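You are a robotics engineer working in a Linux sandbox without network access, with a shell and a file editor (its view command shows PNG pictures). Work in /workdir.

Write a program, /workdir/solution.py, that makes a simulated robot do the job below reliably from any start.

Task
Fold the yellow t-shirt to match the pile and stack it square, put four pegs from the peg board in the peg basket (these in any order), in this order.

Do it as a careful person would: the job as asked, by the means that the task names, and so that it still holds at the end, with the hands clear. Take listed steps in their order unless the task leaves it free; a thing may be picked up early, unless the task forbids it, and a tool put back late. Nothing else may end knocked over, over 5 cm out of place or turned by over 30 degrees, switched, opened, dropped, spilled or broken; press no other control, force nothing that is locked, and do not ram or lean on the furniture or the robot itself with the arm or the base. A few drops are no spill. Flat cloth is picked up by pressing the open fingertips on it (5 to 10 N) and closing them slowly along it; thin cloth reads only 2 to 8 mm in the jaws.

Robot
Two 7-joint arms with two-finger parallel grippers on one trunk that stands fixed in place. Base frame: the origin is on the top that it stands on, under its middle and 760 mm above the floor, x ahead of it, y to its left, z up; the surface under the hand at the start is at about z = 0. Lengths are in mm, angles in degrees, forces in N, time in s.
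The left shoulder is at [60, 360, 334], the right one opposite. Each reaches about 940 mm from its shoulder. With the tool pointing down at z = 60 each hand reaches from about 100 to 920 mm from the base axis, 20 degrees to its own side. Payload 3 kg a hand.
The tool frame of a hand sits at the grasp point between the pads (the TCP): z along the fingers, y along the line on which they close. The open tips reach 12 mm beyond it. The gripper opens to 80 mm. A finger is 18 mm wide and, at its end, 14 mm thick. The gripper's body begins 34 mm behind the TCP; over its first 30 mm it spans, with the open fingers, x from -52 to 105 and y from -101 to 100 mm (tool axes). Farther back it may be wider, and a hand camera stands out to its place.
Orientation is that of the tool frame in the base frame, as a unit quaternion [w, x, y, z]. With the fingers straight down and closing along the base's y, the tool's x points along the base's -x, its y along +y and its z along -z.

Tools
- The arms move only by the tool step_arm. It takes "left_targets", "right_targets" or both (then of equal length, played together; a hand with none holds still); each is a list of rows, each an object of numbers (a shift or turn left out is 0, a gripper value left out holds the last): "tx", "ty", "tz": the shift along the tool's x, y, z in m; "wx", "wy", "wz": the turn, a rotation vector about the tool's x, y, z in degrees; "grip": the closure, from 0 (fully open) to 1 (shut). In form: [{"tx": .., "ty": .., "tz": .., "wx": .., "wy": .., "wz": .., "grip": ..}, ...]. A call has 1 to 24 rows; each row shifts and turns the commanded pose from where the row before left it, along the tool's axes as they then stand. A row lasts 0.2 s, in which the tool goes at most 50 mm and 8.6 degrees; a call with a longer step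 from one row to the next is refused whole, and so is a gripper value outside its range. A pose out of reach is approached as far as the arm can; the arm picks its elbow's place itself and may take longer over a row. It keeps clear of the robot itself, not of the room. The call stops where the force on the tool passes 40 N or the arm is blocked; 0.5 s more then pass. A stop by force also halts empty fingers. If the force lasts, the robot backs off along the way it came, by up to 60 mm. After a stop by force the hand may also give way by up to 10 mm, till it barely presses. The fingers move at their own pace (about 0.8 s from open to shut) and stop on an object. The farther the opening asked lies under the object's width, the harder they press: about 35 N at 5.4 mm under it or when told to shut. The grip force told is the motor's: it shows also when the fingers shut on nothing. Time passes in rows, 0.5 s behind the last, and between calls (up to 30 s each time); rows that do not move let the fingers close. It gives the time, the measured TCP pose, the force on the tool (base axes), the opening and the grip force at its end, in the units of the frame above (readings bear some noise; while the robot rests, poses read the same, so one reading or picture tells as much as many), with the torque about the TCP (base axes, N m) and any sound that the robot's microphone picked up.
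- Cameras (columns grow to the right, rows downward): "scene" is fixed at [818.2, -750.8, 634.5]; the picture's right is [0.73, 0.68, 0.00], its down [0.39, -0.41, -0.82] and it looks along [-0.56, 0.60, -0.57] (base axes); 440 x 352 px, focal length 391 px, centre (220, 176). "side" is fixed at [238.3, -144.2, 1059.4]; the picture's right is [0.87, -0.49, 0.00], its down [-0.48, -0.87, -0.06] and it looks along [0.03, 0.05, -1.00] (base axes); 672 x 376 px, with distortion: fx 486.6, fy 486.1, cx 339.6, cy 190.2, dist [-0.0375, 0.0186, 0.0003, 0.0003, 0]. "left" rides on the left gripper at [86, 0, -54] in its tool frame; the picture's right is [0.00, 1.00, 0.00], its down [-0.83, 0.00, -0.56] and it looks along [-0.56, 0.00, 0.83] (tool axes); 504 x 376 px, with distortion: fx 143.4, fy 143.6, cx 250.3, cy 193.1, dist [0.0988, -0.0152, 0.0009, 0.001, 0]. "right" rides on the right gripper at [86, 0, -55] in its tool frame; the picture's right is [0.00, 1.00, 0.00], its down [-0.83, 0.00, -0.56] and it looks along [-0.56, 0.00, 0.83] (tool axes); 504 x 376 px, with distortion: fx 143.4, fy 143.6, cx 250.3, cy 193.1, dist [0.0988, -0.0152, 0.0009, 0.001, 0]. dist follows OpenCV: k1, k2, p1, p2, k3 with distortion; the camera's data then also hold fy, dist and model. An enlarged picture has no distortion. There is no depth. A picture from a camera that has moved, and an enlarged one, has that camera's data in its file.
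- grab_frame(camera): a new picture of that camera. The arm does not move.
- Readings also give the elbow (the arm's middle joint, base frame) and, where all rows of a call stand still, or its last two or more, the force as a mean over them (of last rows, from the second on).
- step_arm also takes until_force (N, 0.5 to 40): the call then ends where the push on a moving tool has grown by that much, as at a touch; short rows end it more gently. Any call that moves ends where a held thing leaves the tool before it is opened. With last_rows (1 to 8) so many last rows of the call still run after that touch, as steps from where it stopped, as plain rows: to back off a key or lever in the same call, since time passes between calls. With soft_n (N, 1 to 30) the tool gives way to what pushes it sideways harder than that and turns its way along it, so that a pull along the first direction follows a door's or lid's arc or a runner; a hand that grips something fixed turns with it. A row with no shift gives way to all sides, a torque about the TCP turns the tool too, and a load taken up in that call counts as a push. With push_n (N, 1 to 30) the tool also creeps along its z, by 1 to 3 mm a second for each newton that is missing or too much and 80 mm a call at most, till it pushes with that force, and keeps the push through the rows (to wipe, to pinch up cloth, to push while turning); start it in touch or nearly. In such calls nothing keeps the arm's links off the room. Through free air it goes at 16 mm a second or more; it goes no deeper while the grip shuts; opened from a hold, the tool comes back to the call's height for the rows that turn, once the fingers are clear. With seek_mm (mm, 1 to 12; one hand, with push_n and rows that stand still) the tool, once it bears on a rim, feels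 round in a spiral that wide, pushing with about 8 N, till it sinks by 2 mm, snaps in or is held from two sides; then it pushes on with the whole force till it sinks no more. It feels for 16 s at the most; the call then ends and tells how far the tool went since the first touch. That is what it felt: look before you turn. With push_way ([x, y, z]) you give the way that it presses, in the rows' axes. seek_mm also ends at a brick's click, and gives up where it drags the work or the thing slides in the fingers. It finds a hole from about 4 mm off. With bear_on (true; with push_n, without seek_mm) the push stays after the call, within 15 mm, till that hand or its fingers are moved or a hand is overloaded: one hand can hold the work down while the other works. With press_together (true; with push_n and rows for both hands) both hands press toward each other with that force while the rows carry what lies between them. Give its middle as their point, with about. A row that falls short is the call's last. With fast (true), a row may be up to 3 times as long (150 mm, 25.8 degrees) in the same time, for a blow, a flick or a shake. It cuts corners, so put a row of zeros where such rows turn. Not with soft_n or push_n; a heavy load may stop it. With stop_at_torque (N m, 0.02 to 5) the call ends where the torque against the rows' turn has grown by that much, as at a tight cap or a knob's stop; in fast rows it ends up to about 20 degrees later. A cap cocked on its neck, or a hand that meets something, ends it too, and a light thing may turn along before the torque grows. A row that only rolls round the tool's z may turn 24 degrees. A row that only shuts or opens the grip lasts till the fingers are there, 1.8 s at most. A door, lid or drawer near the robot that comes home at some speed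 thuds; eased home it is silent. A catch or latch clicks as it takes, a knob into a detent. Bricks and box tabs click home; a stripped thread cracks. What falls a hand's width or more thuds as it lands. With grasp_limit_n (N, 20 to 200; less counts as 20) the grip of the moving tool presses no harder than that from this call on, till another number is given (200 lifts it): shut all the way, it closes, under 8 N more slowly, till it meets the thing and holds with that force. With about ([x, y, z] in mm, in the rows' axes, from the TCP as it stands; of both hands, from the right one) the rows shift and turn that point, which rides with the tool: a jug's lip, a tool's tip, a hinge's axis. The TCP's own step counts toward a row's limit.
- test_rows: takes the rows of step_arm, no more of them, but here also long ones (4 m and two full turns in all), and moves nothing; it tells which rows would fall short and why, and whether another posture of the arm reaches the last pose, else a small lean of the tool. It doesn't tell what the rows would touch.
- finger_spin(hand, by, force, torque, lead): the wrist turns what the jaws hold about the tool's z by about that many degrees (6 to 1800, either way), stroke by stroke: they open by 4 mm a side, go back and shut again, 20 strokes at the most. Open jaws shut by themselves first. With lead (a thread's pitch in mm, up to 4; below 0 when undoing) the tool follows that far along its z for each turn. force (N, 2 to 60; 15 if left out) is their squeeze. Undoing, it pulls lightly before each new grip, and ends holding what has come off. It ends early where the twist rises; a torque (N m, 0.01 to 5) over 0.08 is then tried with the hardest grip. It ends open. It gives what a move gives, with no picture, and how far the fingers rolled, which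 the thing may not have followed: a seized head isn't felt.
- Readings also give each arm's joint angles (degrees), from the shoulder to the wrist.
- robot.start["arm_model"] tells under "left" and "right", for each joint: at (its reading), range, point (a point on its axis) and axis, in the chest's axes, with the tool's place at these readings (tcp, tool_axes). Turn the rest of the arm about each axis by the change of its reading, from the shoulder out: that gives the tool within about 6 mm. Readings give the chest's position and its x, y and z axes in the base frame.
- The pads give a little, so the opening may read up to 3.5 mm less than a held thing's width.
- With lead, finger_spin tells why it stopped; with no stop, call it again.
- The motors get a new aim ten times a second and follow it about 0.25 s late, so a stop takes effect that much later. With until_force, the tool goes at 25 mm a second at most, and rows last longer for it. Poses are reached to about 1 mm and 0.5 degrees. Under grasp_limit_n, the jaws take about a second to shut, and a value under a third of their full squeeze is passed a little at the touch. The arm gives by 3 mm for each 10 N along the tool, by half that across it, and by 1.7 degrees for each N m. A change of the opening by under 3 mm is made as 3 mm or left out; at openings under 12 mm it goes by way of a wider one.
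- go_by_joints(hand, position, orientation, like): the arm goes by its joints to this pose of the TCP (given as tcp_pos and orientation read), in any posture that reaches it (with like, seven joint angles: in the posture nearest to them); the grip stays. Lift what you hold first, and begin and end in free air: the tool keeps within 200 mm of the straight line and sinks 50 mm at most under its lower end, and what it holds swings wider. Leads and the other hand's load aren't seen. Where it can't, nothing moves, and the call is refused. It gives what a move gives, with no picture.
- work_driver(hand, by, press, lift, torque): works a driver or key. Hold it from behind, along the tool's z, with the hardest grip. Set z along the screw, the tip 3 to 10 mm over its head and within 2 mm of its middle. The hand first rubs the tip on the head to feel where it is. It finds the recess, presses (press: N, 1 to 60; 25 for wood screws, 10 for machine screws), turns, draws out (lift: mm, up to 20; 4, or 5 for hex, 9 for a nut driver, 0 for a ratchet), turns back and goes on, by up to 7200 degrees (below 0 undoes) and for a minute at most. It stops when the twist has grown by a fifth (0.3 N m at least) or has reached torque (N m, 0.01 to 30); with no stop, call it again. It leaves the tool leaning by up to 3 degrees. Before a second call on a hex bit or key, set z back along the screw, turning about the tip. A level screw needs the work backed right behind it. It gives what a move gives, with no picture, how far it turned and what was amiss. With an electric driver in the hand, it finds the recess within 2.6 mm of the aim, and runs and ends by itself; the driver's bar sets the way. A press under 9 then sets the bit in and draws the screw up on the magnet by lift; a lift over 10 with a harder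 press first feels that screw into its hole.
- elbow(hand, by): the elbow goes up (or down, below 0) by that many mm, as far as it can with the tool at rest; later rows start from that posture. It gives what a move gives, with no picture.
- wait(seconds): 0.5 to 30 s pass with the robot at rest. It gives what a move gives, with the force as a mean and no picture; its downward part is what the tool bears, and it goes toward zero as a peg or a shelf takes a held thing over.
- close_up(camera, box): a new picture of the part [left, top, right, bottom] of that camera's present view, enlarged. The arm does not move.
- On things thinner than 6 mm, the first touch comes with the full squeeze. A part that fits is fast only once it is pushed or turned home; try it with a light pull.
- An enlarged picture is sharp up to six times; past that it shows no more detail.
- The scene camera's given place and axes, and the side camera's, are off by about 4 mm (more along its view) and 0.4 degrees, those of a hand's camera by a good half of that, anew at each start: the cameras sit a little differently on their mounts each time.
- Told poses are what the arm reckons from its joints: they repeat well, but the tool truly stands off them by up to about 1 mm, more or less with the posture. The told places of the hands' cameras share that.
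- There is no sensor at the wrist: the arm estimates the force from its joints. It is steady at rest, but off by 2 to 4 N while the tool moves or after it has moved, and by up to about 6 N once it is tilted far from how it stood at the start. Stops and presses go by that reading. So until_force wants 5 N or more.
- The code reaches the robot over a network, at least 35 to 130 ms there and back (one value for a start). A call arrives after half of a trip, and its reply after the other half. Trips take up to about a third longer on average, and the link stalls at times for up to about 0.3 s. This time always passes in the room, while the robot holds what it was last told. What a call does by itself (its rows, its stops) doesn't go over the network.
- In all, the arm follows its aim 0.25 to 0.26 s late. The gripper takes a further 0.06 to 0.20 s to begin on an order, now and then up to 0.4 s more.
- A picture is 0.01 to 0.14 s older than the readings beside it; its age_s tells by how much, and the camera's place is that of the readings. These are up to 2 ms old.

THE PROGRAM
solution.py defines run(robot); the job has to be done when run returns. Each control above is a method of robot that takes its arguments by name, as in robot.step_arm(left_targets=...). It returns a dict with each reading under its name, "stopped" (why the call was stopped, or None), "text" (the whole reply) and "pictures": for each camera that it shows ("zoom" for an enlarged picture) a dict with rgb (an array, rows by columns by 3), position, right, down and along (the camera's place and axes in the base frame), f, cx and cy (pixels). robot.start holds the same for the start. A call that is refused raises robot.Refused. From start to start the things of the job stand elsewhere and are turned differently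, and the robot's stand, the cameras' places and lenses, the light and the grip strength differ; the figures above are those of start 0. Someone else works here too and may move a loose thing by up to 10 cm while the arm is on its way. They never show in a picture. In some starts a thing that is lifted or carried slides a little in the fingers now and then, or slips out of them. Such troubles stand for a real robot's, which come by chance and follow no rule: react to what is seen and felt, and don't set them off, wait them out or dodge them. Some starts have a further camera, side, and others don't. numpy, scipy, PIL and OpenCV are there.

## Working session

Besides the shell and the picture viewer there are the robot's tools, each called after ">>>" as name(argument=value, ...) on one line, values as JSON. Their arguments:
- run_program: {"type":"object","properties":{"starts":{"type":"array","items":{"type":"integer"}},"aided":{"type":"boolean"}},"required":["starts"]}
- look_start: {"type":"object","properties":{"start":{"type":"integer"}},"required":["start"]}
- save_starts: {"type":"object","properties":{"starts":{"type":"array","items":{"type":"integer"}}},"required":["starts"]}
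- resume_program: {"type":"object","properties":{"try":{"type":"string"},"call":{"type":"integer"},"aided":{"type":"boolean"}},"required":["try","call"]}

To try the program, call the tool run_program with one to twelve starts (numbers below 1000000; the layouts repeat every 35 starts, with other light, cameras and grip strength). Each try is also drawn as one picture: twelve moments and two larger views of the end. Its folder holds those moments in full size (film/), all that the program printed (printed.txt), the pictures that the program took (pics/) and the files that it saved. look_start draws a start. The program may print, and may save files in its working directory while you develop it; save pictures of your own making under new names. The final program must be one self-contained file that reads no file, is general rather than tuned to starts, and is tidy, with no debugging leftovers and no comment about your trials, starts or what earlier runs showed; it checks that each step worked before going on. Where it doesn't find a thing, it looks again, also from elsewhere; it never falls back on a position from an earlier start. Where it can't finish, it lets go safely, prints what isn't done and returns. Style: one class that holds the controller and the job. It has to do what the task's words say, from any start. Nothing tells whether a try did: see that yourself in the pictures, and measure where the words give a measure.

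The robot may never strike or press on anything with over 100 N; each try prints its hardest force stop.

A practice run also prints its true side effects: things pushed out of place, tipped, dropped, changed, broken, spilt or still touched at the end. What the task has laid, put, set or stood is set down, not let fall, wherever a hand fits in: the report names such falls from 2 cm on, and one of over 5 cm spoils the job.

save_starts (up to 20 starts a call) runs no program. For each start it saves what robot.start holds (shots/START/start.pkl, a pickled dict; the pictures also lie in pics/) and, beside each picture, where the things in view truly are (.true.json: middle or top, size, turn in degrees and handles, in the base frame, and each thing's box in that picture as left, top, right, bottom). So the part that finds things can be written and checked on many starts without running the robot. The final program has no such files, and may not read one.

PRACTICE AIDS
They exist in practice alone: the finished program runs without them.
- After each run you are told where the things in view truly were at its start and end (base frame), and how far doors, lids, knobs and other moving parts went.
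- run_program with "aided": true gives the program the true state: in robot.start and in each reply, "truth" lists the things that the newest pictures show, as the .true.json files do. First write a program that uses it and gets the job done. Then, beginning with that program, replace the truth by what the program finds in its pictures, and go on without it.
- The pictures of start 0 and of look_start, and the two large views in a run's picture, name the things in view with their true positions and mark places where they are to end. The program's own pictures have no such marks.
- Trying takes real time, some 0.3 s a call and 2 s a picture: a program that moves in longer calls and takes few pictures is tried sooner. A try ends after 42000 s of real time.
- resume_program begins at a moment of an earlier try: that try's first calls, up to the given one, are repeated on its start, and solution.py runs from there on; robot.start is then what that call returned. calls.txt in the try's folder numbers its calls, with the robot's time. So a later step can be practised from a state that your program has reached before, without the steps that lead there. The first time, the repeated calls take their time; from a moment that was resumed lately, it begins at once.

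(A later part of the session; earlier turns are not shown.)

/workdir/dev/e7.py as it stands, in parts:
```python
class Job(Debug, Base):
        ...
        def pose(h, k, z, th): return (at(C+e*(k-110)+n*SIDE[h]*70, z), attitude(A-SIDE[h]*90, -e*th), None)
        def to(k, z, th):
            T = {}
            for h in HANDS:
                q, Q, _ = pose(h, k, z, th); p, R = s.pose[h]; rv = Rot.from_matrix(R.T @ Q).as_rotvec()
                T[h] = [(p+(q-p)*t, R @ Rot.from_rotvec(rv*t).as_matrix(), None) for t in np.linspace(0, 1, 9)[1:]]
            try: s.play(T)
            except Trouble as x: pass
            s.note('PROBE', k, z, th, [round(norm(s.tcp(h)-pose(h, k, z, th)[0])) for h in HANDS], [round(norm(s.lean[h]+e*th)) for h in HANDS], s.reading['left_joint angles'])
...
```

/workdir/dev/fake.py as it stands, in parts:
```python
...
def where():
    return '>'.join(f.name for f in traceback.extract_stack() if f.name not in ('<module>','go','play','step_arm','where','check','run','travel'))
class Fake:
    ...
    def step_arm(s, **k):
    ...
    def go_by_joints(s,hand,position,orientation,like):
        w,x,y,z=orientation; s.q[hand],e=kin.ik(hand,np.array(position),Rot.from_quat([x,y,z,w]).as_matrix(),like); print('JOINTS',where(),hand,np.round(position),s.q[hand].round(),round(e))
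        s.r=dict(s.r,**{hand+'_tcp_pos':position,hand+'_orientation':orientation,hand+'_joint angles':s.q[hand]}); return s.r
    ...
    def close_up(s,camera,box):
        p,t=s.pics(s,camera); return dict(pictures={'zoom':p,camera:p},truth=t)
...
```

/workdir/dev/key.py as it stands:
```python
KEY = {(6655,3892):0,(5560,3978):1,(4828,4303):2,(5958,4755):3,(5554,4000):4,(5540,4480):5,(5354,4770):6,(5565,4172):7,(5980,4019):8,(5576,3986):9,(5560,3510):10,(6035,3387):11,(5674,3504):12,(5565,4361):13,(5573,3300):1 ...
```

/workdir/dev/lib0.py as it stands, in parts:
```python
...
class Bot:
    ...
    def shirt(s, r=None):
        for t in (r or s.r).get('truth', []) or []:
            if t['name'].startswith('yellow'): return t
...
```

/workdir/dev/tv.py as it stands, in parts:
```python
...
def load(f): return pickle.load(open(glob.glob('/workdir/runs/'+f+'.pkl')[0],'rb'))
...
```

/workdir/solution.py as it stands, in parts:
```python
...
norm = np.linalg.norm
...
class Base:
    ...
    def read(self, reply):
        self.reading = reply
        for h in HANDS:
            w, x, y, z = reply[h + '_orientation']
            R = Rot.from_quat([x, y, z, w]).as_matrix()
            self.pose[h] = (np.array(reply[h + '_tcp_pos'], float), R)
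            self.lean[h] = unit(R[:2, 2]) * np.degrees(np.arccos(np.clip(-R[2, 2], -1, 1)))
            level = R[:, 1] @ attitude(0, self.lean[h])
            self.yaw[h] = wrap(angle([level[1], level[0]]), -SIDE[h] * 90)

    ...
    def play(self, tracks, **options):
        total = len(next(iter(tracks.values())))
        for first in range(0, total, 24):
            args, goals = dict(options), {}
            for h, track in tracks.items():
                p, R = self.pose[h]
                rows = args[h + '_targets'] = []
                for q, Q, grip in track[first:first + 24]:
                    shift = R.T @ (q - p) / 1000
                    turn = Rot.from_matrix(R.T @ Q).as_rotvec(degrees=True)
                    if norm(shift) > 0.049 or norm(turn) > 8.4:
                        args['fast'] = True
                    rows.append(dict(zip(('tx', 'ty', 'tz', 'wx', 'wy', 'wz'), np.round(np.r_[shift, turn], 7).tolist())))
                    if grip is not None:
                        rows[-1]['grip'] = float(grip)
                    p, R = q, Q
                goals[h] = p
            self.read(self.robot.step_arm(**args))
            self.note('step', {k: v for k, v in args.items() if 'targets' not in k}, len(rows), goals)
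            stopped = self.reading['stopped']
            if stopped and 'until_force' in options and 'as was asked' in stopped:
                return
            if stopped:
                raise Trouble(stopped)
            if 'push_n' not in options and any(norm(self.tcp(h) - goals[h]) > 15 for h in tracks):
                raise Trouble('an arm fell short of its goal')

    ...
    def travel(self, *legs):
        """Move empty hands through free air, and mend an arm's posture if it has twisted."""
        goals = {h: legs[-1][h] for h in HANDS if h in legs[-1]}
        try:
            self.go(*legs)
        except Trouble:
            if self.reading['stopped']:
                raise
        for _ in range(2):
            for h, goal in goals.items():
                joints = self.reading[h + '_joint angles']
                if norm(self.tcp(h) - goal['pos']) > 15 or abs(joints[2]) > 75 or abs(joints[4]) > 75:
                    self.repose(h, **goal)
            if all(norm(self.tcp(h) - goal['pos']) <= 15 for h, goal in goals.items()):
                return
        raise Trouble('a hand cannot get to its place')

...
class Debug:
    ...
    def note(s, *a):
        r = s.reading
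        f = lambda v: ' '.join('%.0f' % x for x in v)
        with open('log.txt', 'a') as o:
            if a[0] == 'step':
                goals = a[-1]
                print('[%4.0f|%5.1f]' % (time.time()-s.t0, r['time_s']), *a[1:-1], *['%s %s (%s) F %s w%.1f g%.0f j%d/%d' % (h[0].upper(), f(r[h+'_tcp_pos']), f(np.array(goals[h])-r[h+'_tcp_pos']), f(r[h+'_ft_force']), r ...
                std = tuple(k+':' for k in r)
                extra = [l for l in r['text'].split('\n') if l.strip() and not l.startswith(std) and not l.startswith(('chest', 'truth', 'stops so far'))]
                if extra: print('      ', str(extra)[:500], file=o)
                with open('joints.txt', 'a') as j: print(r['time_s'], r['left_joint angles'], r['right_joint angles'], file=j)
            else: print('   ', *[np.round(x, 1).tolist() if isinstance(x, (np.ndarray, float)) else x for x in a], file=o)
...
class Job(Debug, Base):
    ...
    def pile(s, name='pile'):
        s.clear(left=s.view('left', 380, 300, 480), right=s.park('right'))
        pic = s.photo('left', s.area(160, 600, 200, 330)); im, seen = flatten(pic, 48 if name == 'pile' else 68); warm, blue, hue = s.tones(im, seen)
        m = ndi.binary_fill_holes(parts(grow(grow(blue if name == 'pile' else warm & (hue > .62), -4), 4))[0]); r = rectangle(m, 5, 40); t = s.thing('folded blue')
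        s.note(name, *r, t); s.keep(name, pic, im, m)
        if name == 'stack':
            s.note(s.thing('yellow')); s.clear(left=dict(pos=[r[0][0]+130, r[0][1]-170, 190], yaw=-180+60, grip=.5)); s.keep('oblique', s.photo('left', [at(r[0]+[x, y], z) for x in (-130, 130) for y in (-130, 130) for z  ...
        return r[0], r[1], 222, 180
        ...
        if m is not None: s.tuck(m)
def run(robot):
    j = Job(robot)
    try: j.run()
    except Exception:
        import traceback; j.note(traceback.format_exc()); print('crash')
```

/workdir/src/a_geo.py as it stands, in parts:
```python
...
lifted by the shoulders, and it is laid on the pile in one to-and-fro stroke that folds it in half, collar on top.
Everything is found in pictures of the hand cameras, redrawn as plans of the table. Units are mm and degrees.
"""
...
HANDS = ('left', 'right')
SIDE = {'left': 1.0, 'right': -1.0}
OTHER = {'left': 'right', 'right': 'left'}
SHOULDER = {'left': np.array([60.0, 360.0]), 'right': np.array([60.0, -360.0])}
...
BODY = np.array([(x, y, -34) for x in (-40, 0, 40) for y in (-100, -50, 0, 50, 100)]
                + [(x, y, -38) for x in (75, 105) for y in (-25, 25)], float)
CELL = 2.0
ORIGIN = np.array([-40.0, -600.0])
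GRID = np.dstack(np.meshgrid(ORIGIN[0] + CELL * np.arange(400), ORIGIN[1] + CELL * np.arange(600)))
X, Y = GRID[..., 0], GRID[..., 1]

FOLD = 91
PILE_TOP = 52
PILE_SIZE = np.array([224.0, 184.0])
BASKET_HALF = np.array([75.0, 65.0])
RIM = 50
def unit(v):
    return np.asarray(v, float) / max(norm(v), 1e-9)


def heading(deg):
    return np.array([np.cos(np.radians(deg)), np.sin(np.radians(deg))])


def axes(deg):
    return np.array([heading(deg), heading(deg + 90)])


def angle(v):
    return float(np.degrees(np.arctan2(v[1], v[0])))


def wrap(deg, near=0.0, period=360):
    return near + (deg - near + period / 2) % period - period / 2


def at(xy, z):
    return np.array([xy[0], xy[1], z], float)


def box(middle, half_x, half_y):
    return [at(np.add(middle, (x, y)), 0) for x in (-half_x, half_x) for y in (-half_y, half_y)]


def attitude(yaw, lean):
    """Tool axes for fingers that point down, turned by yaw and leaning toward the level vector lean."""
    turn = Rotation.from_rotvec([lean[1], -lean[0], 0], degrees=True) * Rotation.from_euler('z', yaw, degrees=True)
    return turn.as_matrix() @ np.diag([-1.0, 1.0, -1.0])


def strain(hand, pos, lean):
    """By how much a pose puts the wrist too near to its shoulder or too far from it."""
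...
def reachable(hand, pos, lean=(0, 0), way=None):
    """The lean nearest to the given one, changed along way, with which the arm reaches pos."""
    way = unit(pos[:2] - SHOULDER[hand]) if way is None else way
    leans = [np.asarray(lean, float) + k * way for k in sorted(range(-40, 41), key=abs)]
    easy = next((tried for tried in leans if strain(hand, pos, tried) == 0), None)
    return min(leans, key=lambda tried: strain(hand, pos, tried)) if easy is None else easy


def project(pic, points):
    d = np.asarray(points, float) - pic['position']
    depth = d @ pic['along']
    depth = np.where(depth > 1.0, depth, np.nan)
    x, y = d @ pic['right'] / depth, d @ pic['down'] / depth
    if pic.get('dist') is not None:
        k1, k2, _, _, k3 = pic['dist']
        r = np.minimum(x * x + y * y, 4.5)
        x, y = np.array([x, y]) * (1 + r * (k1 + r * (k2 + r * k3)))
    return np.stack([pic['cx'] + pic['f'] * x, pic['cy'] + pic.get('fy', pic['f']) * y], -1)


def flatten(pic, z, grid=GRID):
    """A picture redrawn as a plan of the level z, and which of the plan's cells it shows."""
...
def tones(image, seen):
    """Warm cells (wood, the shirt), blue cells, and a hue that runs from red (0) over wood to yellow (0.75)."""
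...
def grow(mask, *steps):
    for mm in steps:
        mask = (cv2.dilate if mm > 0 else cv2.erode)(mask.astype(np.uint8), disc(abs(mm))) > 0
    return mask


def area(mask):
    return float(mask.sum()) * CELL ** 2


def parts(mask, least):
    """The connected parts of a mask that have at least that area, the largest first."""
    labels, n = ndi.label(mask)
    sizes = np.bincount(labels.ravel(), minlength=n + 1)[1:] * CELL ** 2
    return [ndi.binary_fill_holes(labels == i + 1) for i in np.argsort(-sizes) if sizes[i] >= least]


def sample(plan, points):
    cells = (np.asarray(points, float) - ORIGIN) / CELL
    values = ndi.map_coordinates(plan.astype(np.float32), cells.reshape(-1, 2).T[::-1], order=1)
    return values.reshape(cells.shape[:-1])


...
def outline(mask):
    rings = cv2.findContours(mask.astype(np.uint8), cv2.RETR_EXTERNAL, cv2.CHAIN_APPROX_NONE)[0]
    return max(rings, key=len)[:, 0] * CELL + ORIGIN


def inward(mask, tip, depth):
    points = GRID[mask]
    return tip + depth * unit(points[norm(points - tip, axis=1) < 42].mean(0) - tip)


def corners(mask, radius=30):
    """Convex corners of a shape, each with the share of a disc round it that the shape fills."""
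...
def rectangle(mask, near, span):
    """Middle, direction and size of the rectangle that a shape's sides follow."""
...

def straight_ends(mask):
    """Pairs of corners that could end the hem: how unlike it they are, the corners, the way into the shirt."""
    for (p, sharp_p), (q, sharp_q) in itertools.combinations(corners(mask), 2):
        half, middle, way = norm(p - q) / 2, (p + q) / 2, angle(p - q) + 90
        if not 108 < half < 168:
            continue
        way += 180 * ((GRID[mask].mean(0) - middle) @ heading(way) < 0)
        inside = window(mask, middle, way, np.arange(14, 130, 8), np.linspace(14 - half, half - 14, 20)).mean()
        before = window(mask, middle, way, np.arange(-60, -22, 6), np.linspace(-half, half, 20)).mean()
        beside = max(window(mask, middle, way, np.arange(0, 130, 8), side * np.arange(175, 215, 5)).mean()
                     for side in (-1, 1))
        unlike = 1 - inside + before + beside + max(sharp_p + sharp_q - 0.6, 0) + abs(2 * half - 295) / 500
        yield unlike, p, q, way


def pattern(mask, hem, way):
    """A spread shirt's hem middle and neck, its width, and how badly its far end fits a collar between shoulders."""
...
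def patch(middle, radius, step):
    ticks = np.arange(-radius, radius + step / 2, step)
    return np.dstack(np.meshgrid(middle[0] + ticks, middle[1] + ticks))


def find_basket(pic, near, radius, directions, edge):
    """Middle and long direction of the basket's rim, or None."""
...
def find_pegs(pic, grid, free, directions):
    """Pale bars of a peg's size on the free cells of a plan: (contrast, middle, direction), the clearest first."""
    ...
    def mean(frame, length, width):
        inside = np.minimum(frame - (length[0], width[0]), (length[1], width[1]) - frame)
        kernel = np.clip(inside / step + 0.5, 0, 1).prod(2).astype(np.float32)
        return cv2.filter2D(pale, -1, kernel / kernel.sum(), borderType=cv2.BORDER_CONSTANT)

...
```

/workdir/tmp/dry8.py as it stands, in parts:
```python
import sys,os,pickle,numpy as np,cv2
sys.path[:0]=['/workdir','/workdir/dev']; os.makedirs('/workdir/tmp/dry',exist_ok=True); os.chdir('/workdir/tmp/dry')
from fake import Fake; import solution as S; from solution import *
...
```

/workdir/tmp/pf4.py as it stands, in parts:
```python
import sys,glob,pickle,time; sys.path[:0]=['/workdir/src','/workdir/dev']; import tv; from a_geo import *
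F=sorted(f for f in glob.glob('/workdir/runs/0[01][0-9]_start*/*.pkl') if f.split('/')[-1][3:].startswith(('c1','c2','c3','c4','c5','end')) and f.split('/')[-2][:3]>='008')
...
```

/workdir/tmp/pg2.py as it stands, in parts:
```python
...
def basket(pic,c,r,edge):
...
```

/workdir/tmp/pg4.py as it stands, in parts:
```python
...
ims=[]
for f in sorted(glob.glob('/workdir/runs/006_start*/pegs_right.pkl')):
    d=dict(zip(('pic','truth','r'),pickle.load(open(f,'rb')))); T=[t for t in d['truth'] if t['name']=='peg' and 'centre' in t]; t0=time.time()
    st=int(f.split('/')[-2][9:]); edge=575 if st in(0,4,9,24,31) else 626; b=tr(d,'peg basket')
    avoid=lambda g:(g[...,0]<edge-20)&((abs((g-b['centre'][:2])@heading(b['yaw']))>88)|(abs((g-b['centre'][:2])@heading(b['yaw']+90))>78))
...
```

```bash
cd /workdir; cat > src/b_move.py <<'EOF'
class Job:
    """The controller of the two arms, and the job that they do. A step that fails raises RuntimeError."""

    def __init__(self, robot):
        self.robot = robot
        self.pose, self.yaw, self.lean = {}, {}, {}
        self.shut = dict.fromkeys(HANDS, False)
        self.read(robot.start)
        self.edge = self.things = self.room = self.lane = self.red = self.leaf = self.basket = None
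        self.mid = self.toe = 0.0
        self.ends, self.newer, self.hem_lays, self.turned, self.shunned = None, 0, 0, False, []

    # Moving the arms

    def read(self, reply):
        self.reading = reply
        for hand in HANDS:
            frame = Rotation.from_quat(np.roll(reply[hand + '_orientation'], -1)).as_matrix()
            self.pose[hand] = np.array(reply[hand + '_tcp_pos'], float), frame
            self.lean[hand] = unit(frame[:2, 2]) * np.degrees(np.arccos(np.clip(-frame[2, 2], -1, 1)))
            closing = frame[:, 1] @ attitude(0, self.lean[hand])
            self.yaw[hand] = wrap(angle([closing[1], closing[0]]), -SIDE[hand] * 90)

    def tcp(self, hand):
        return self.pose[hand][0]

    def opening(self, hand):
        return self.reading[hand + '_gripper_width']

    def holds(self, hand):
        return self.shut[hand] and self.opening(hand) > 0.5

    def play(self, tracks, **options):
        """Runs rows of (position, tool axes, opening) for each hand. Tells whether a wanted touch ended them."""
        for first in range(0, max(map(len, tracks.values())), 24):
            call, goals = dict(options), {}
            for hand, track in tracks.items():
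                pos, frame = self.pose[hand]
                rows = call[hand + '_targets'] = []
                for next_pos, next_frame, gap in track[first:first + 24]:
                    shift = (next_pos - pos) @ frame / 1000
                    turn = Rotation.from_matrix(frame.T @ next_frame).as_rotvec(degrees=True)
                    if norm(shift) > 0.049 or norm(turn) > 8.4:
                        call['fast'] = True
                    rows.append(dict(zip(('tx', 'ty', 'tz', 'wx', 'wy', 'wz'), np.r_[shift, turn].round(7).tolist())))
                    if gap is not None:
                        rows[-1]['grip'], self.shut[hand] = 1 - gap / 80, gap < 2
                    pos, frame = next_pos, next_frame
                goals[hand] = pos
            try:
                self.read(self.robot.step_arm(**call))
            except self.robot.Refused as refusal:
                raise RuntimeError(refusal) from None
            self.note('step', {k: v for k, v in call.items() if 'targets' not in k}, len(rows), goals)
            stopped = self.reading['stopped']
            if stopped and 'as was asked' in stopped:
                return True
            if stopped:
                raise RuntimeError(stopped)
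            if 'push_n' not in options and any(norm(self.tcp(hand) - goals[hand]) > 15 for hand in tracks):
                raise RuntimeError('an arm fell short of its goal')
        return False

    def go(self, *legs, **options):
        """Runs straight legs, each {hand: dict(pos, yaw, lean, gap), 'speed': mm/s, 'rows': the fewest rows}."""
        tracks = {hand: [] for hand in HANDS if any(hand in leg for leg in legs)}
        now = {hand: np.r_[self.tcp(hand), self.yaw[hand], self.lean[hand]] for hand in tracks}
        for leg in legs:
            goals, rows = dict(now), leg.get('rows', 1)
            for hand in tracks:
                goal = leg.get(hand, {})
                if 'pos' in goal:
                    lean = reachable(hand, goal['pos'], goal.get('lean', (0, 0)))
                    goals[hand] = np.r_[goal['pos'], goal.get('yaw', now[hand][3]), lean]
                step = goals[hand] - now[hand]
                rows = max(rows, int(np.ceil(max(norm(step[:3]) / (0.2 * leg.get('speed', 450)), norm(step[3:]) / 17))))
            for hand, track in tracks.items():
                for row in np.linspace(now[hand], goals[hand], rows + 1)[1:]:
                    lean = reachable(hand, row[:3], row[4:]) if (goals[hand] != now[hand]).any() else row[4:]
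                    track.append((row[:3], attitude(row[3], lean), leg.get(hand, {}).get('gap')))
            now = goals
        return self.play(tracks, **options)

    def shifted(self, hands, by, speed):
        return dict({hand: dict(pos=self.tcp(hand) + by, lean=self.lean[hand]) for hand in hands}, speed=speed)

    def set_jaws(self, hands, gap):
        self.go({hand: dict(gap=gap) for hand in hands})

    def repose(self, hand, pos, yaw, lean=(0, 0), gap=None):
        """Goes to a pose by the joints, ending with the elbow upright."""
        bearing = angle(pos[:2] - SHOULDER[hand])
        like = np.array([-SIDE[hand] * bearing, 15, 0, 125, 0, 50, SIDE[hand] * (yaw - bearing)])
        turn = np.roll(Rotation.from_matrix(attitude(yaw, reachable(hand, pos, lean))).as_quat(), 1)
        try:
            self.read(self.robot.go_by_joints(hand=hand, position=np.asarray(pos, float).tolist(),
                                              orientation=turn.tolist(), like=like.tolist()))
            self.note('step', 'joints', hand, {hand: pos})
        except self.robot.Refused:
            self.note('refused', hand, pos)
            return
        if gap is not None and abs(self.opening(hand) - gap) > 3:
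            self.set_jaws([hand], gap)

    def travel(self, *legs, twist=75):
        """Moves empty hands through free air, and mends the posture of an arm that has twisted on the way."""
        goals = {hand: legs[-1][hand] for hand in HANDS if hand in legs[-1]}
        try:
            self.go(*legs)
        except RuntimeError:
            if self.reading['stopped']:
                raise
        for _ in range(2):
            for hand, goal in goals.items():
                joints = self.reading[hand + '_joint angles']
                if norm(self.tcp(hand) - goal['pos']) > 15 or abs(joints[2]) > twist or abs(joints[4]) > 75:
                    self.repose(hand, **goal)
            if all(norm(self.tcp(hand) - goal['pos']) <= 15 for hand, goal in goals.items()):
                return
        raise RuntimeError('a hand cannot get to its place')

    @staticmethod
    def above(hand, spot, z=140):
        """A place over a spot, moved away from the hand's shoulder where the arm would be cramped."""
        least = SHOULDER[hand][0] + np.sqrt(max(335 ** 2 - (spot[1] - SHOULDER[hand][1]) ** 2, 0))
        return np.array([np.clip(least, spot[0], spot[0] + 80), spot[1], z])

    @staticmethod
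    def parked(hand):
        return dict(pos=np.array([400, SIDE[hand] * 400, 340]), yaw=-SIDE[hand] * 80, gap=40)

    def clear(self, **goals):
        """Lifts the hands off the work and takes them to their goals; a hand without a goal is parked."""
        goals = {hand: goals.get(hand, self.parked(hand)) for hand in HANDS}
        if all(norm(self.tcp(hand) - goal['pos']) < 10 for hand, goal in goals.items()):
            return
        low, legs = [hand for hand in HANDS if self.tcp(hand)[2] < 135], []
        if low:
            legs = [self.shifted(low, (0, 0, 35), 200), {h: dict(pos=self.above(h, self.tcp(h), 180)) for h in low}]
        if self.tcp('left')[1] - self.tcp('right')[1] < 140 or self.tcp('right')[1] > 0:
            apart = {h: np.clip(self.tcp(h) * (1, SIDE[h], 1), (290, 170, 280), (500, 900, 900)) for h in HANDS}
            legs.append({hand: dict(pos=pos * (1, SIDE[hand], 1)) for hand, pos in apart.items()})
        self.travel(*legs, goals)

    # Looking

    def photo(self, hand, points, lowest_row=330):
        """An enlarged picture of the part of a hand camera's view that holds the points."""
        pos, frame = self.pose[hand]
        camera = dict(self.robot.start['pictures'][hand], position=pos + frame @ (86, 0, -54.5), right=frame[:, 1],
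                      down=frame @ (-0.827, 0, -0.562), along=frame @ (-0.562, 0, 0.827))
        pixels = project(camera, points)
        low = np.clip(np.nanmin(pixels, 0), 2, (440, lowest_row - 70))
        high = np.clip(np.nanmax(pixels, 0), low + 40, (502, lowest_row))
        reply = self.robot.close_up(camera=hand, box=np.r_[low, high].astype(int).tolist())
        self.saw(reply)
        return reply['pictures']['zoom']

    def overhead(self, middle, z, half_x, half_y):
        """A picture taken straight above a place by the left hand, with the right hand out of the way."""
        self.clear(left=dict(pos=at(np.subtract(middle, (20, 10)), z), yaw=-90, lean=(0, 15), gap=40))
        return self.photo('left', box(middle, half_x, half_y))

    def map_things(self, things):
        """Notes what stands on the table besides the shirt, the room round it, and the free lane in the middle."""
        self.things = np.any([*parts(things & (X > 150) & (X < self.edge - 12), 400), np.zeros_like(things)], 0)
        self.room = CELL * (ndi.distance_transform_edt(~self.things) - ndi.distance_transform_edt(self.things))
        sides = Y[self.things & (X > 350)]
        self.lane = sides[sides < self.mid].max(initial=-300), sides[sides > self.mid].min(initial=300)
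        self.mid = np.clip(np.mean(self.lane), -100, 100)

    def survey(self):
        """Finds the table's far edge and the things round the crumpled shirt."""
        for middle in (360, 0), (420, -60), (400, 80):
            image, seen = flatten(self.overhead(middle, 560, 300, 480), 5)
            warm, blue, hue = tones(image, seen)
            warm = grow(warm, 2, -2)
            heaps = parts(grow(warm & (hue > 0.66) & (X < 560) & (abs(Y) < 260), 4, -12, 8), 3000)
            if heaps:
                rest = (warm | blue) & ~grow(min(heaps, key=lambda heap: norm(GRID[heap].mean(0) - middle)), 22)
                rim = rest & (abs(Y) < 100) & (X > 480) & (hue < 0.56)
                if area(rim) > 800:
                    self.edge = np.median(X[rim])
                    self.map_things(rest)
                    self.note('edge', self.edge, 'lane', *self.lane)
                    self.keep('survey', image=image, mask=self.things)
                    return
        raise RuntimeError('the shirt and the edge of the table are not found')

    def look(self, z=6):
        """The shirt's outline on the table. Also notes its print, and where the other things stand now."""
        for middle, width in ((360, self.mid), 320), ((360, self.mid), 520), ((400, 220), 420), ((400, -160), 420):
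            pic = self.overhead(middle, 560, 300, width)
            image, seen = flatten(pic, z)
            warm, blue, hue = tones(image, seen)
            cloth = find_cloth(warm, hue, ~grow(self.things, 4) & (X < self.edge - 7), X < self.edge + 30)
            if cloth is not None and (width > 400 or seen[grow(cloth, 6)].all()):
                self.map_things(np.where(seen & ~grow(cloth, 12), grow(warm | blue, -2, 2), self.things))
                self.red = grow(cloth, -4) & warm & (hue < 0.3)
                self.leaf = grow(cloth, -6) & grow(self.red, 30) & (image[..., 1] > image[..., 0])
                self.show(pic, image, cloth)
                return cloth
        raise RuntimeError('the shirt is not found')

    def find_pile(self):
        """Middle and direction of the folded shirts."""
        near = np.array([390.0, 320.0])
        for shift in (0, 0), (0, 0), (60, -90), (40, 90):
            pic = self.overhead(near + shift, 480, 230, 230)
            image, seen = flatten(pic, PILE_TOP - 4)
            piles = parts(grow(tones(image, seen)[1] & (X < self.edge), 2, -6, 4), 15000)
            if piles:
                pile = min(piles, key=lambda part: norm(GRID[part].mean(0) - near))
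                near, way, size = rectangle(pile, 0, 44)
                self.note('pile', near, way, size, self.thing('folded blue'))
                self.keep('pile', pic, image, pile)
                if seen[grow(pile, 6)].all() and abs(size - PILE_SIZE + 18).max() < 25:
                    return near - 3 * heading(way), way
        raise RuntimeError('the pile is not found')

EOF
cat > src/c_cloth.py <<'EOF'
    # Handling cloth

    def crowding(self, pos, yaw, lean):
        """How deep the gripper's body would dip into a thing as high as the basket, beside the shirt."""
        body = pos + BODY @ attitude(yaw, lean).T
        return np.max((RIM + 6 - body[:, 2]) * (sample(self.room, body[:, :2]) < 15), initial=0)

    def pinch(self, spots, gap, z=22, twist=75):
        """Pinches up the cloth at {hand: (spot, yaw)}."""
        leans = {}
        for hand, (spot, yaw) in spots.items():
            tilts = [reachable(hand, at(spot, z), tilt * heading(yaw), heading(yaw)) for tilt in (0, -8, 8, -14, 14)]
            leans[hand] = min(tilts, key=lambda lean: self.crowding(at(spot, 16), yaw, lean) + 0.2 * norm(lean))
        tight = any(sample(self.room, spot) < 50 or self.crowding(at(spot, 16), yaw, leans[hand]) > 0
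                    for hand, (spot, yaw) in spots.items())

        def down_to(height, speed):
            return dict({h: dict(pos=at(spots[h][0], height), lean=leans[h]) for h in spots}, speed=speed)

        self.travel({hand: dict(pos=self.above(hand, spot), yaw=yaw, lean=leans[hand], gap=gap)
                     for hand, (spot, yaw) in spots.items()}, twist=twist)
        if tight:
            self.go(down_to(72, 250))
            if self.go(down_to(z, 25), until_force=5) and max(self.tcp(hand)[2] for hand in spots) > z + 22:
                raise RuntimeError('something is in the way of a hand')
        else:
            self.go(down_to(z + 26, 250), down_to(z, 80))
        empty = list(spots)
        for wider in 0, 8, 14:
            if wider:
                self.note('MISSED', empty)
                self.set_jaws(empty, gap + wider)
            self.play({hand: [(*self.pose[hand], g) for g in 4 * [gap + wider] + [0]] for hand in empty}, push_n=7)
            empty = [hand for hand in spots if not self.holds(hand)]
            if not empty:
                weak = [hand for hand in spots if self.reading[hand + '_grip_force'] < 7.5]
                if weak:
                    self.note('WEAK', weak)
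                    self.go(*({hand: dict(gap=g) for hand in weak} for g in (1.6, 0)))
                return
        raise RuntimeError('the cloth is not caught')

    def check_hold(self, hands=HANDS):
        if not all(map(self.holds, hands)):
            raise RuntimeError('the cloth has slipped')

    def line(self, middle, direction, length, z, lean=(0, 0), **more):
        """A leg that puts the hands at the ends of a level line, the left hand at the end that it points to."""
        return dict({hand: dict(pos=at(middle + SIDE[hand] * length / 2 * heading(direction), z), lean=lean,
                                yaw=direction - 90 - SIDE[hand] * (90 - self.toe)) for hand in HANDS}, **more)

    def span(self):
        """Middle, direction and length of the line between the hands."""
        left, right = self.tcp('left')[:2], self.tcp('right')[:2]
        return (left + right) / 2, wrap(angle(left - right), 90), norm(left - right)

    def hoist(self, left, right, gap, goal, turn_to):
        """Pinches the shirt at two spots and lifts it until it hangs free, with the hands' middle over goal."""
        direction = wrap(angle(left - right), 90)
        self.toe = 52 if norm(left - right) > 250 and max(left[0], right[0]) < 235 else 0
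        self.shunned += [left, right]
        self.pinch(dict(left=(left, direction - 180 + self.toe), right=(right, direction - self.toe)), gap)
        middle, direction, length = self.span()
        middle[0] = np.clip(240, middle[0], middle[0] + 60)
        self.go(*(self.line(middle + (goal - middle) * t * t, direction + (turn_to - direction) * t, length,
                            120 + 365 * t, speed=400 if t else 300) for t in np.linspace(0, 1, 4)))
        self.check_hold()
        self.shunned = []

    def stretch(self, most):
        """Draws the hands apart until the cloth between them is taut; gives a length that just keeps it so."""
        middle, direction, length = self.span()
        if length > most - 8:
            return min(length, most + 8)
        taut = self.go(self.line(middle, direction, most, self.tcp('left')[2], speed=25), until_force=5)
        self.check_hold()
        return self.span()[2] - (30 if taut else 0)

    def put_down(self, gap):
        self.ends = [self.tcp(hand)[:2] for hand in HANDS]
        self.set_jaws(HANDS, gap)

    def trail(self, hand):
        """Lays what one hand holds along the middle of the lane."""
        up = dict(pos=self.above(hand, self.tcp(hand), max(self.tcp(hand)[2], 470)))
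        self.go({hand: up, 'speed': 300}, {OTHER[hand]: self.parked(OTHER[hand])},
                {hand: dict(pos=at((260, self.mid), 440), yaw=-SIDE[hand] * 90), 'speed': 300},
                {hand: dict(pos=at((self.edge - 90, self.mid), 60)), 'speed': 250})
        self.set_jaws([hand], 36)

    def recover(self):
        """After a failed step, puts down whatever cloth the hands still hold."""
        self.ends, self.hem_lays, self.turned = None, 0, False
        held = [hand for hand in HANDS if self.holds(hand) and self.tcp(hand)[2] > 110]
        try:
            if len(held) == 1:
                self.trail(*held)
            elif held:
                middle, length = np.array([380, self.mid]), min(self.span()[2], 300)
                self.go(self.line(middle - (80, 0), 90, length, max(self.tcp('left')[2], 300), speed=300),
                        self.line(middle + (80, 0), 90, length, 70, speed=250))
        finally:
            self.set_jaws(HANDS, 36)

    # Opening the shirt out

    def usable(self, spots):
        """Which spots the hands can get at and have not just failed at."""
        spots = np.asarray(spots)
        fine = (sample(self.room, spots) > 16) & (spots[..., 0] > 140) & (spots[..., 0] < self.edge - 8)
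        return np.all([fine, *(norm(spots - spot, axis=-1) > 35 for spot in self.shunned)], 0)

    def extremities(self, cloth):
        """Two spots to spread the shirt by: what hung lowest and what was taken last, else the two farthest out."""
        tips = [(inward(cloth, tip, 16), 150 * bluntness) for tip, bluntness in corners(cloth)]
        tips = [tip for tip in tips if self.usable(tip[0])]
        if self.ends and len(tips) > 1:
            across = heading(angle(self.ends[0] - self.ends[1]) + 90)
            lowest = max(tips, key=lambda tip: abs((tip[0] - self.ends[0]) @ across) - tip[1])[0]
            for end in self.ends[self.newer], self.ends[1 - self.newer]:
                taken = min(tips, key=lambda tip: norm(tip[0] - end) + tip[1])[0]
                if 160 < norm(taken - lowest) < 480:
                    return lowest, taken
        ring = np.array([inward(cloth, point, 17) for point in outline(cloth)[::3]])
        ring = ring[self.usable(ring)]
        if len(ring):
            reach = norm(ring - GRID[cloth].mean(0), axis=1)
            first = ring[reach.argmax()]
            partners = abs(norm(ring - first, axis=1) - 300) < 138
            if partners.any():
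                return first, ring[(reach * partners).argmax()]
        return None

    def spread(self, first, second):
        """Holds the shirt up taut by two spots and lays it down away from the robot."""
        lengthwise = abs(first[1] - second[1]) < 0.3 * norm(first - second)
        swap = (first[0] > second[0]) == (first[1] + second[1] > 0) if lengthwise else first[1] < second[1]
        self.hoist(*((second, first) if swap else (first, second)), 36, (240, self.mid / 2), 90)
        length = min(self.stretch(480), 462)
        near, high = np.interp(length, (300, 490), (150, 200)), np.interp(length, (300, 490), (430, 340))
        far, low = self.edge - 45, np.interp(length, (300, 360), (35, 70))
        self.go(self.line((near, self.mid / 2), 90, length, high + 40, speed=250),
                self.line((near + 15, self.mid / 2), 90, length, high, speed=250),
                self.line((far - 50, self.mid), 90, length, low + 60, speed=280),
                self.line((far, self.mid), 90, min(length, np.ptp(self.lane) - 50), low, speed=200))
        self.put_down(36)
        self.newer, self.hem_lays, self.turned = int(swap), 0, False

    def toss(self, cloth):
        """Takes the shirt by one spot and trails it along the lane, so that it falls in a new way."""
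        depth = np.minimum(CELL * ndi.distance_transform_edt(cloth), 25) + np.minimum(self.room, 120) / 4
        spot = GRID[cloth][(depth[cloth] + 50 * self.usable(GRID[cloth])).argmax()]
        hand = 'left' if spot[1] > -120 else 'right'
        self.shunned.append(spot)
        self.clear()
        self.pinch({hand: (spot, -SIDE[hand] * 90)}, 40, z=26)
        self.trail(hand)
        self.ends, self.hem_lays, self.turned, self.shunned = None, 0, False, []

    def turn(self, left, right):
        """Lays the hem down along the lane, so that the hands can take it the other way round."""
        direction = 0 if wrap(angle(left - right), 90) < 90 else 180
        middle, onward = np.array([390, self.mid]), heading(direction + 90)
        self.hoist(left, right, 30, middle - 60 * onward, direction)
        length = self.span()[2]
        self.go(*(self.line(middle + way * onward, direction, length, z, speed=speed)
                  for way, z, speed in ((-110, 330, 300), (40, 105, 250), (100, 28, 200))))
        self.put_down(30)
        self.turned = True

    def lay_by_hem(self, left, right):
        """Draws the shirt in over the table's edge by its hem, to lie where its sleeves have most room."""
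        def fit(place):
            shape = (near, place[0]) + np.r_[SHIRT, SHIRT * (1, -1)] @ axes(place[1])
            return np.minimum(sample(self.room, shape), 50).sum() - 0.1 * abs(place[0]) - abs(place[1])

        near = max(self.edge - 412, 175)
        y, way = max(itertools.product(range(-45, 46, 5), range(-10, 11, 2)), key=fit)
        self.note('lay at', near, y, way)

        def line(ahead, z, speed):
            return self.line((near, y) + ahead * heading(way), way + 90, length, z, speed=speed)

        self.hoist(left, right, 30, (near, y) + 360 * heading(way), way + 90)
        length = self.stretch(292)
        hang = 420 + VARY('drag', 50)
        self.go(line(hang + 15, 470, 250), line(hang, 390, 200), line(55, 80, 250), line(0, 26, 150))
        self.put_down(30)
        self.hem_lays, self.turned = self.hem_lays + 1, False

    def flat(self, cloth, shape):
        """Whether the outline is that of a whole shirt; a little more is allowed after each laying."""
        slack = min(max(self.hem_lays - 1, 0), 2)
        return (285 - 6 * slack < shape['width'] < 335 and 395 - 6 * slack < norm(shape['neck'] - shape['hem']) < 445
                and shape['misfit'] < 4.8 + slack and abs(shape['skew']) < 22 and area(cloth) > 118000 - 3000 * slack)

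    def find_hem(self, cloth):
        """The corners that most likely end the hem, the way into the shirt, and the shirt's pattern if it is flat."""
        found = []
        for unlike, p, q, way in straight_ends(cloth):
            middle = (p + q) / 2
            depth = np.percentile((GRID[cloth] - middle) @ heading(way), 99.5)
            shape = pattern(cloth, middle, way) if unlike < 0.5 and depth > 370 else None
            if shape and self.flat(cloth, shape):
                found.append((shape['misfit'] - 20, p, q, way, shape))
                continue
            likely = depth > 385 and area(cloth) > 90000 and not self.hem_lays
            if self.ends and abs(wrap(angle(p - q) - angle(self.ends[0] - self.ends[1]), 0, 180)) < 25:
                from_hands = abs((middle - np.mean(self.ends, 0)) @ heading(way))
                if from_hands < 60:
                    likely = self.turned or depth > 340 and self.hem_lays < 4
                    unlike -= 0.25 * (self.turned or self.hem_lays > 0)
                else:
                    likely = from_hands > 130 and not self.turned and not self.hem_lays
            self.note('pair', p, q, 'unlike %.2f depth %d area %d' % (unlike, depth, area(cloth)), likely, shape)
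            if likely and unlike < 0.4:
                found.append((unlike, p, q, way, None))
        if self.turned and not found:
            ring = outline(cloth)
            p, q = (ring[norm(ring - end, axis=1).argmin()] for end in self.ends)
            found.append((0, p, q, angle(p - q) + 90, None))
        return min(found, key=lambda hem: hem[0])[1:] if found else None

    def face_up(self, cloth, way):
        """Whether the front is up at the hem: the print shows, and not upside down on a part folded back."""
        if np.ptp(GRID[cloth] @ heading(way)) > 370:
            return area(self.red) > 800
        back = area(self.leaf) > 12 and (GRID[self.leaf].mean(0) - GRID[self.red].mean(0)) @ heading(way) < 0
        return area(self.red) > 1400 and not back

    def shake(self, cloth, hem):
        """Takes one step toward a flat shirt, by its hem where that is known and can be got at."""
        if hem:
            left, right = (inward(cloth, corner, 14) for corner in hem[:2])
            if self.turned:
                swap = norm(left - self.ends[0]) < norm(right - self.ends[0])
            else:
                swap = (heading(angle(left - right) - 90) @ heading(hem[2]) < 0) != self.face_up(cloth, hem[2])
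            left, right = (right, left) if swap else (left, right)
            if self.usable([left, right]).all():
                self.keep('hem', marks=[left, right], ends=self.ends)
                if self.turned or abs(wrap(angle(left - right) - 90)) < 108:
                    return self.lay_by_hem(left, right)
                return self.turn(right, left)
        spots = self.extremities(cloth)
        self.keep('spread', marks=spots or (), ends=self.ends)
        return self.spread(*spots) if spots and len(self.shunned) < 6 else self.toss(cloth)

    def open_out(self):
        """Works the shirt until it lies flat, face down, collar away from the robot; gives outline and pattern."""
        for _ in range(18):
            cloth = self.look()
            hem = self.find_hem(cloth)
            self.note('look', 'red', area(self.red), 'leaf', area(self.leaf), 'hem', hem)
            if hem and hem[3] and area(self.red) < 500 and abs(wrap(hem[2])) < 22 and self.hem_lays:
                return cloth, hem[3]
            try:
                self.shake(cloth, hem)
            except RuntimeError:
                self.blame()
                self.recover()
        raise RuntimeError('the shirt does not come open')

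    # Folding and stacking

    def flip(self, spots, hem, out):
        """Turns the cloth at {hand: (spot, yaw)} over the fold line on that side."""
        self.pinch(spots, 30)
        starts = {hand: self.tcp(hand)[:2] for hand in spots}
        runs = {hand: max(2 * ((start - hem) @ out - FOLD) - 14, 24) for hand, start in starts.items()}
        self.go(*(dict({hand: dict(pos=at(starts[hand] - out * run * (1 - np.cos(t)) / 2,
                                          18 + 12 * t / np.pi + 0.42 * run * np.sin(t)), lean=out * 20 * min(t / 2, 1))
                        for hand, run in runs.items()}, speed=160) for t in np.radians([30, 60, 90, 125, 155, 180])))
        self.set_jaws(spots, 14)
        self.go(self.shifted(spots, at(-35 * out, 4), 100))

    def fold_side(self, hand, cloth, hem, way):
        """Folds in the side toward that hand, which takes the sleeve while the other takes the hem's corner."""
        along, out = heading(way), SIDE[hand] * heading(way + 90)
        for attempt in range(4):
            ring = outline(cloth)
            u, v = (ring - hem) @ out, (ring - hem) @ along
            beyond = u > FOLD + 22
            if not beyond.any():
                return cloth
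            beyond &= sample(self.room, ring) > 12 + 14 * attempt
            spots, low, high = {}, beyond & (v < 200), beyond & (v >= 200)
            if high.any():
                spots[hand] = inward(cloth, ring[high][(u + 0.3 * v)[high].argmax()], 16), way - SIDE[hand] * 90
            if low.any():
                corner = ring[low][(u - 0.5 * v)[low].argmax()] + 16 * along - 7 * out
                if all(norm(corner - spot) > 230 for spot, _ in spots.values()):
                    spots[OTHER[hand]] = corner, way + SIDE[hand] * 180
            if not spots:
                break
            self.keep('flip', marks=[spot for spot, _ in spots.values()])
            try:
                if len(spots) == 1:
                    self.clear()
                self.flip(spots, hem, out)
            except RuntimeError:
                self.blame()
                self.set_jaws(HANDS, 30)
            cloth = self.look(12)
        if ((outline(cloth) - hem) @ out).max() > FOLD + 26:
            raise RuntimeError('a side does not stay folded in')
        return cloth

    def lift_strip(self, cloth, way):
        """Takes the folded strip by its shoulders and lifts it until it hangs free."""
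        middle, way, (length, width) = rectangle(cloth, way, 12)
        self.note('strip', middle, way, length, width)
        if length < 375 or abs(width - 188) > 24:
            raise RuntimeError('the folded strip has the wrong size')
        along, ring, spots = heading(way), outline(cloth), {}
        for hand in HANDS:
            out = SIDE[hand] * heading(way + 90)
            u, v = (ring - middle) @ out, (ring - middle) @ along
            side = max(u[abs(v - length / 2 + 60) < 12].max() - VARY('u', 18), 66)
            spots[hand] = middle + side * out + (v[abs(u - side) < 4].max() - VARY('v', 16)) * along, way - SIDE[hand] * 90
        self.keep('strip', marks=[spot for spot, _ in spots.values()])
        self.toe = 0
        self.pinch(spots, VARY('gap', 40), z=26, twist=35)
        middle, direction, length = self.span()
        self.go(self.line(middle - 40 * along, direction, length, 170, speed=200),
                self.line(middle - 200 * along, direction, length, PILE_TOP + 435, speed=250))
        self.check_hold()
        self.zoom('hang', [*self.span()[0], 280])

    def lay_on_pile(self, pile, way):
        """Sets the hem on the pile, lays half of the strip out away from the robot and the other half back over it."""
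        along, (middle, direction, length) = heading(way), self.span()
        near, end = pile - PILE_SIZE[0] / 2 * along, VARY('end', 25)
        finish = {hand: at(near + (end - 15) * along + SIDE[hand] * length / 2 * heading(way + 90), 110) for hand in HANDS}
        lean = max(norm(reachable(hand, pos, way=-along)) for hand, pos in finish.items())
        low = VARY('low', 38) + 1.35 * max(lean - 10, 0)
        self.note('lean', lean, 'low', low)

        def line(ahead, height, share=0.0, **more):
            return self.line(near + ahead * along, way + 90, length, PILE_TOP + height, -share * lean * along, **more)

        land = VARY('land', 90)
        self.go(self.line((middle + near + 130 * along) / 2, (direction + way + 90) / 2, length, PILE_TOP + 440, speed=220),
                line(land - 10, 430, speed=160), line(land - 10, 430, rows=2))
        self.check_hold()
        self.spy('over', pile)
        self.go(line(land, 392, speed=120), line(210 + land / 2, 155 + land / 2, speed=200),
                line(160 + land / 2, 155, speed=200), line(end + 60, 65 + low * 0.8, 0.5, speed=200),
                line(end + 15, low + 18, 1, speed=120), line(end, low, 1, speed=100))
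        self.spy('down', pile)
        self.set_jaws(HANDS, VARY('loose', 16))
        self.go(line(end - VARY('draw', 22), low, 1, speed=100))
        self.go(self.shifted(HANDS, (0, 0, 45), 200), line(130, 230, speed=300))

    def stack_faults(self, pile, way):
        """By how many mm the stacked shirt misses being neat: 0 where it is."""
        pic = self.overhead(pile, 480, 230, 230)
        image, seen = flatten(pic, PILE_TOP + 16)
        warm, _, hue = tones(image, seen)
        on_pile = (abs((GRID - pile) @ axes(way).T) < PILE_SIZE / 2 - 15).all(2)
        cloth = find_cloth(warm, hue, on_pile, X < self.edge)
        self.keep('stack', pic, image, cloth)
        if cloth is None:
            return np.inf
        middle, direction, size = rectangle(cloth, way, 15)
        shape = middle + np.array(box((0, 0), *size / 2))[:, :2] @ axes(direction)
        edges = abs(abs((shape - pile) @ axes(way).T) - PILE_SIZE / 2).max()
        sticking_out = (abs((outline(cloth) - middle) @ axes(direction).T) - size / 2).max()
        self.note('stack', (middle - pile) @ axes(way).T, direction - way, size, 'edges', edges, 'out', sticking_out, 'red', area(cloth & warm & (hue < 0.3)))
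        self.portrait(pile, way)
        if area(cloth & warm & (hue < 0.3)) < 800:
            return np.inf
        return max(edges - 22, abs(size - PILE_SIZE).max() - 22, sticking_out - 14, 0)

    def take_back(self, pile, way):
        """Takes the stacked shirt off the pile by its top layer and lays it in the lane again."""
        spot = pile + 50 * heading(way)
        self.clear(left=dict(pos=at(spot, 200), yaw=way - 90, gap=30))
        self.go(dict(left=dict(pos=at(spot, PILE_TOP + 62)), speed=150))
        self.play(dict(left=[(*self.pose['left'], gap) for gap in 10 * [30] + [0]]), push_n=5)
        self.check_hold(['left'])
        self.trail('left')

    def fold_shirt(self):
        """Folds and stacks the shirt, and begins anew if it comes out untidy. Tells whether it is neat."""
        self.survey()
        for left_over in range(VARY('attempts', 4))[::-1]:
            try:
                cloth, shape = self.open_out()
                pile = self.find_pile()
                way = angle(shape['neck'] - shape['hem'])
                for hand in HANDS:
                    cloth = self.fold_side(hand, cloth, shape['hem'], way)
                self.lift_strip(cloth, way)
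                self.lay_on_pile(*pile)
                faults = self.stack_faults(*pile)
                if not faults or not left_over or VARY('once', False):
                    return not faults
                self.take_back(*pile)
            except RuntimeError:
                self.blame()
            self.recover()
        return False

EOF
cat > src/d_pegs.py <<'EOF'
    # The pegs

    def view_pegs(self, over):
        """A picture taken by the right hand with its camera over a place."""
        self.clear(right=dict(pos=at(over + (-40, 70), 330), yaw=90, lean=(0, -20), gap=34))
        return self.photo('right', box(over - (130, 0), 270, 250))

    def free_table(self, grid):
        """The cells of a plan where a peg could lie outside the basket."""
        outside = (abs((grid - self.basket[0]) @ axes(self.basket[1]).T) > BASKET_HALF + 13).any(2)
        return outside & (grid[..., 0] < self.edge - 20)

    def locate_basket(self, near):
        """Finds the basket from right above it; gives that picture."""
        for shift in (0, 0), (0, 0), (0, 0), (-60, 100), (0, -100), (-120, 0):
            pic = self.view_pegs(near + shift)
            found = find_basket(pic, near + shift, 150, np.arange(0, 180, 4), self.edge)
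            self.note('basket', found, self.thing('peg basket'))
            if found and norm(found[0] - near - shift) < 35:
                self.basket = found
                return pic
            near = found[0] if found else near
        raise RuntimeError('the basket is not found')

    def loose_pegs(self, pic):
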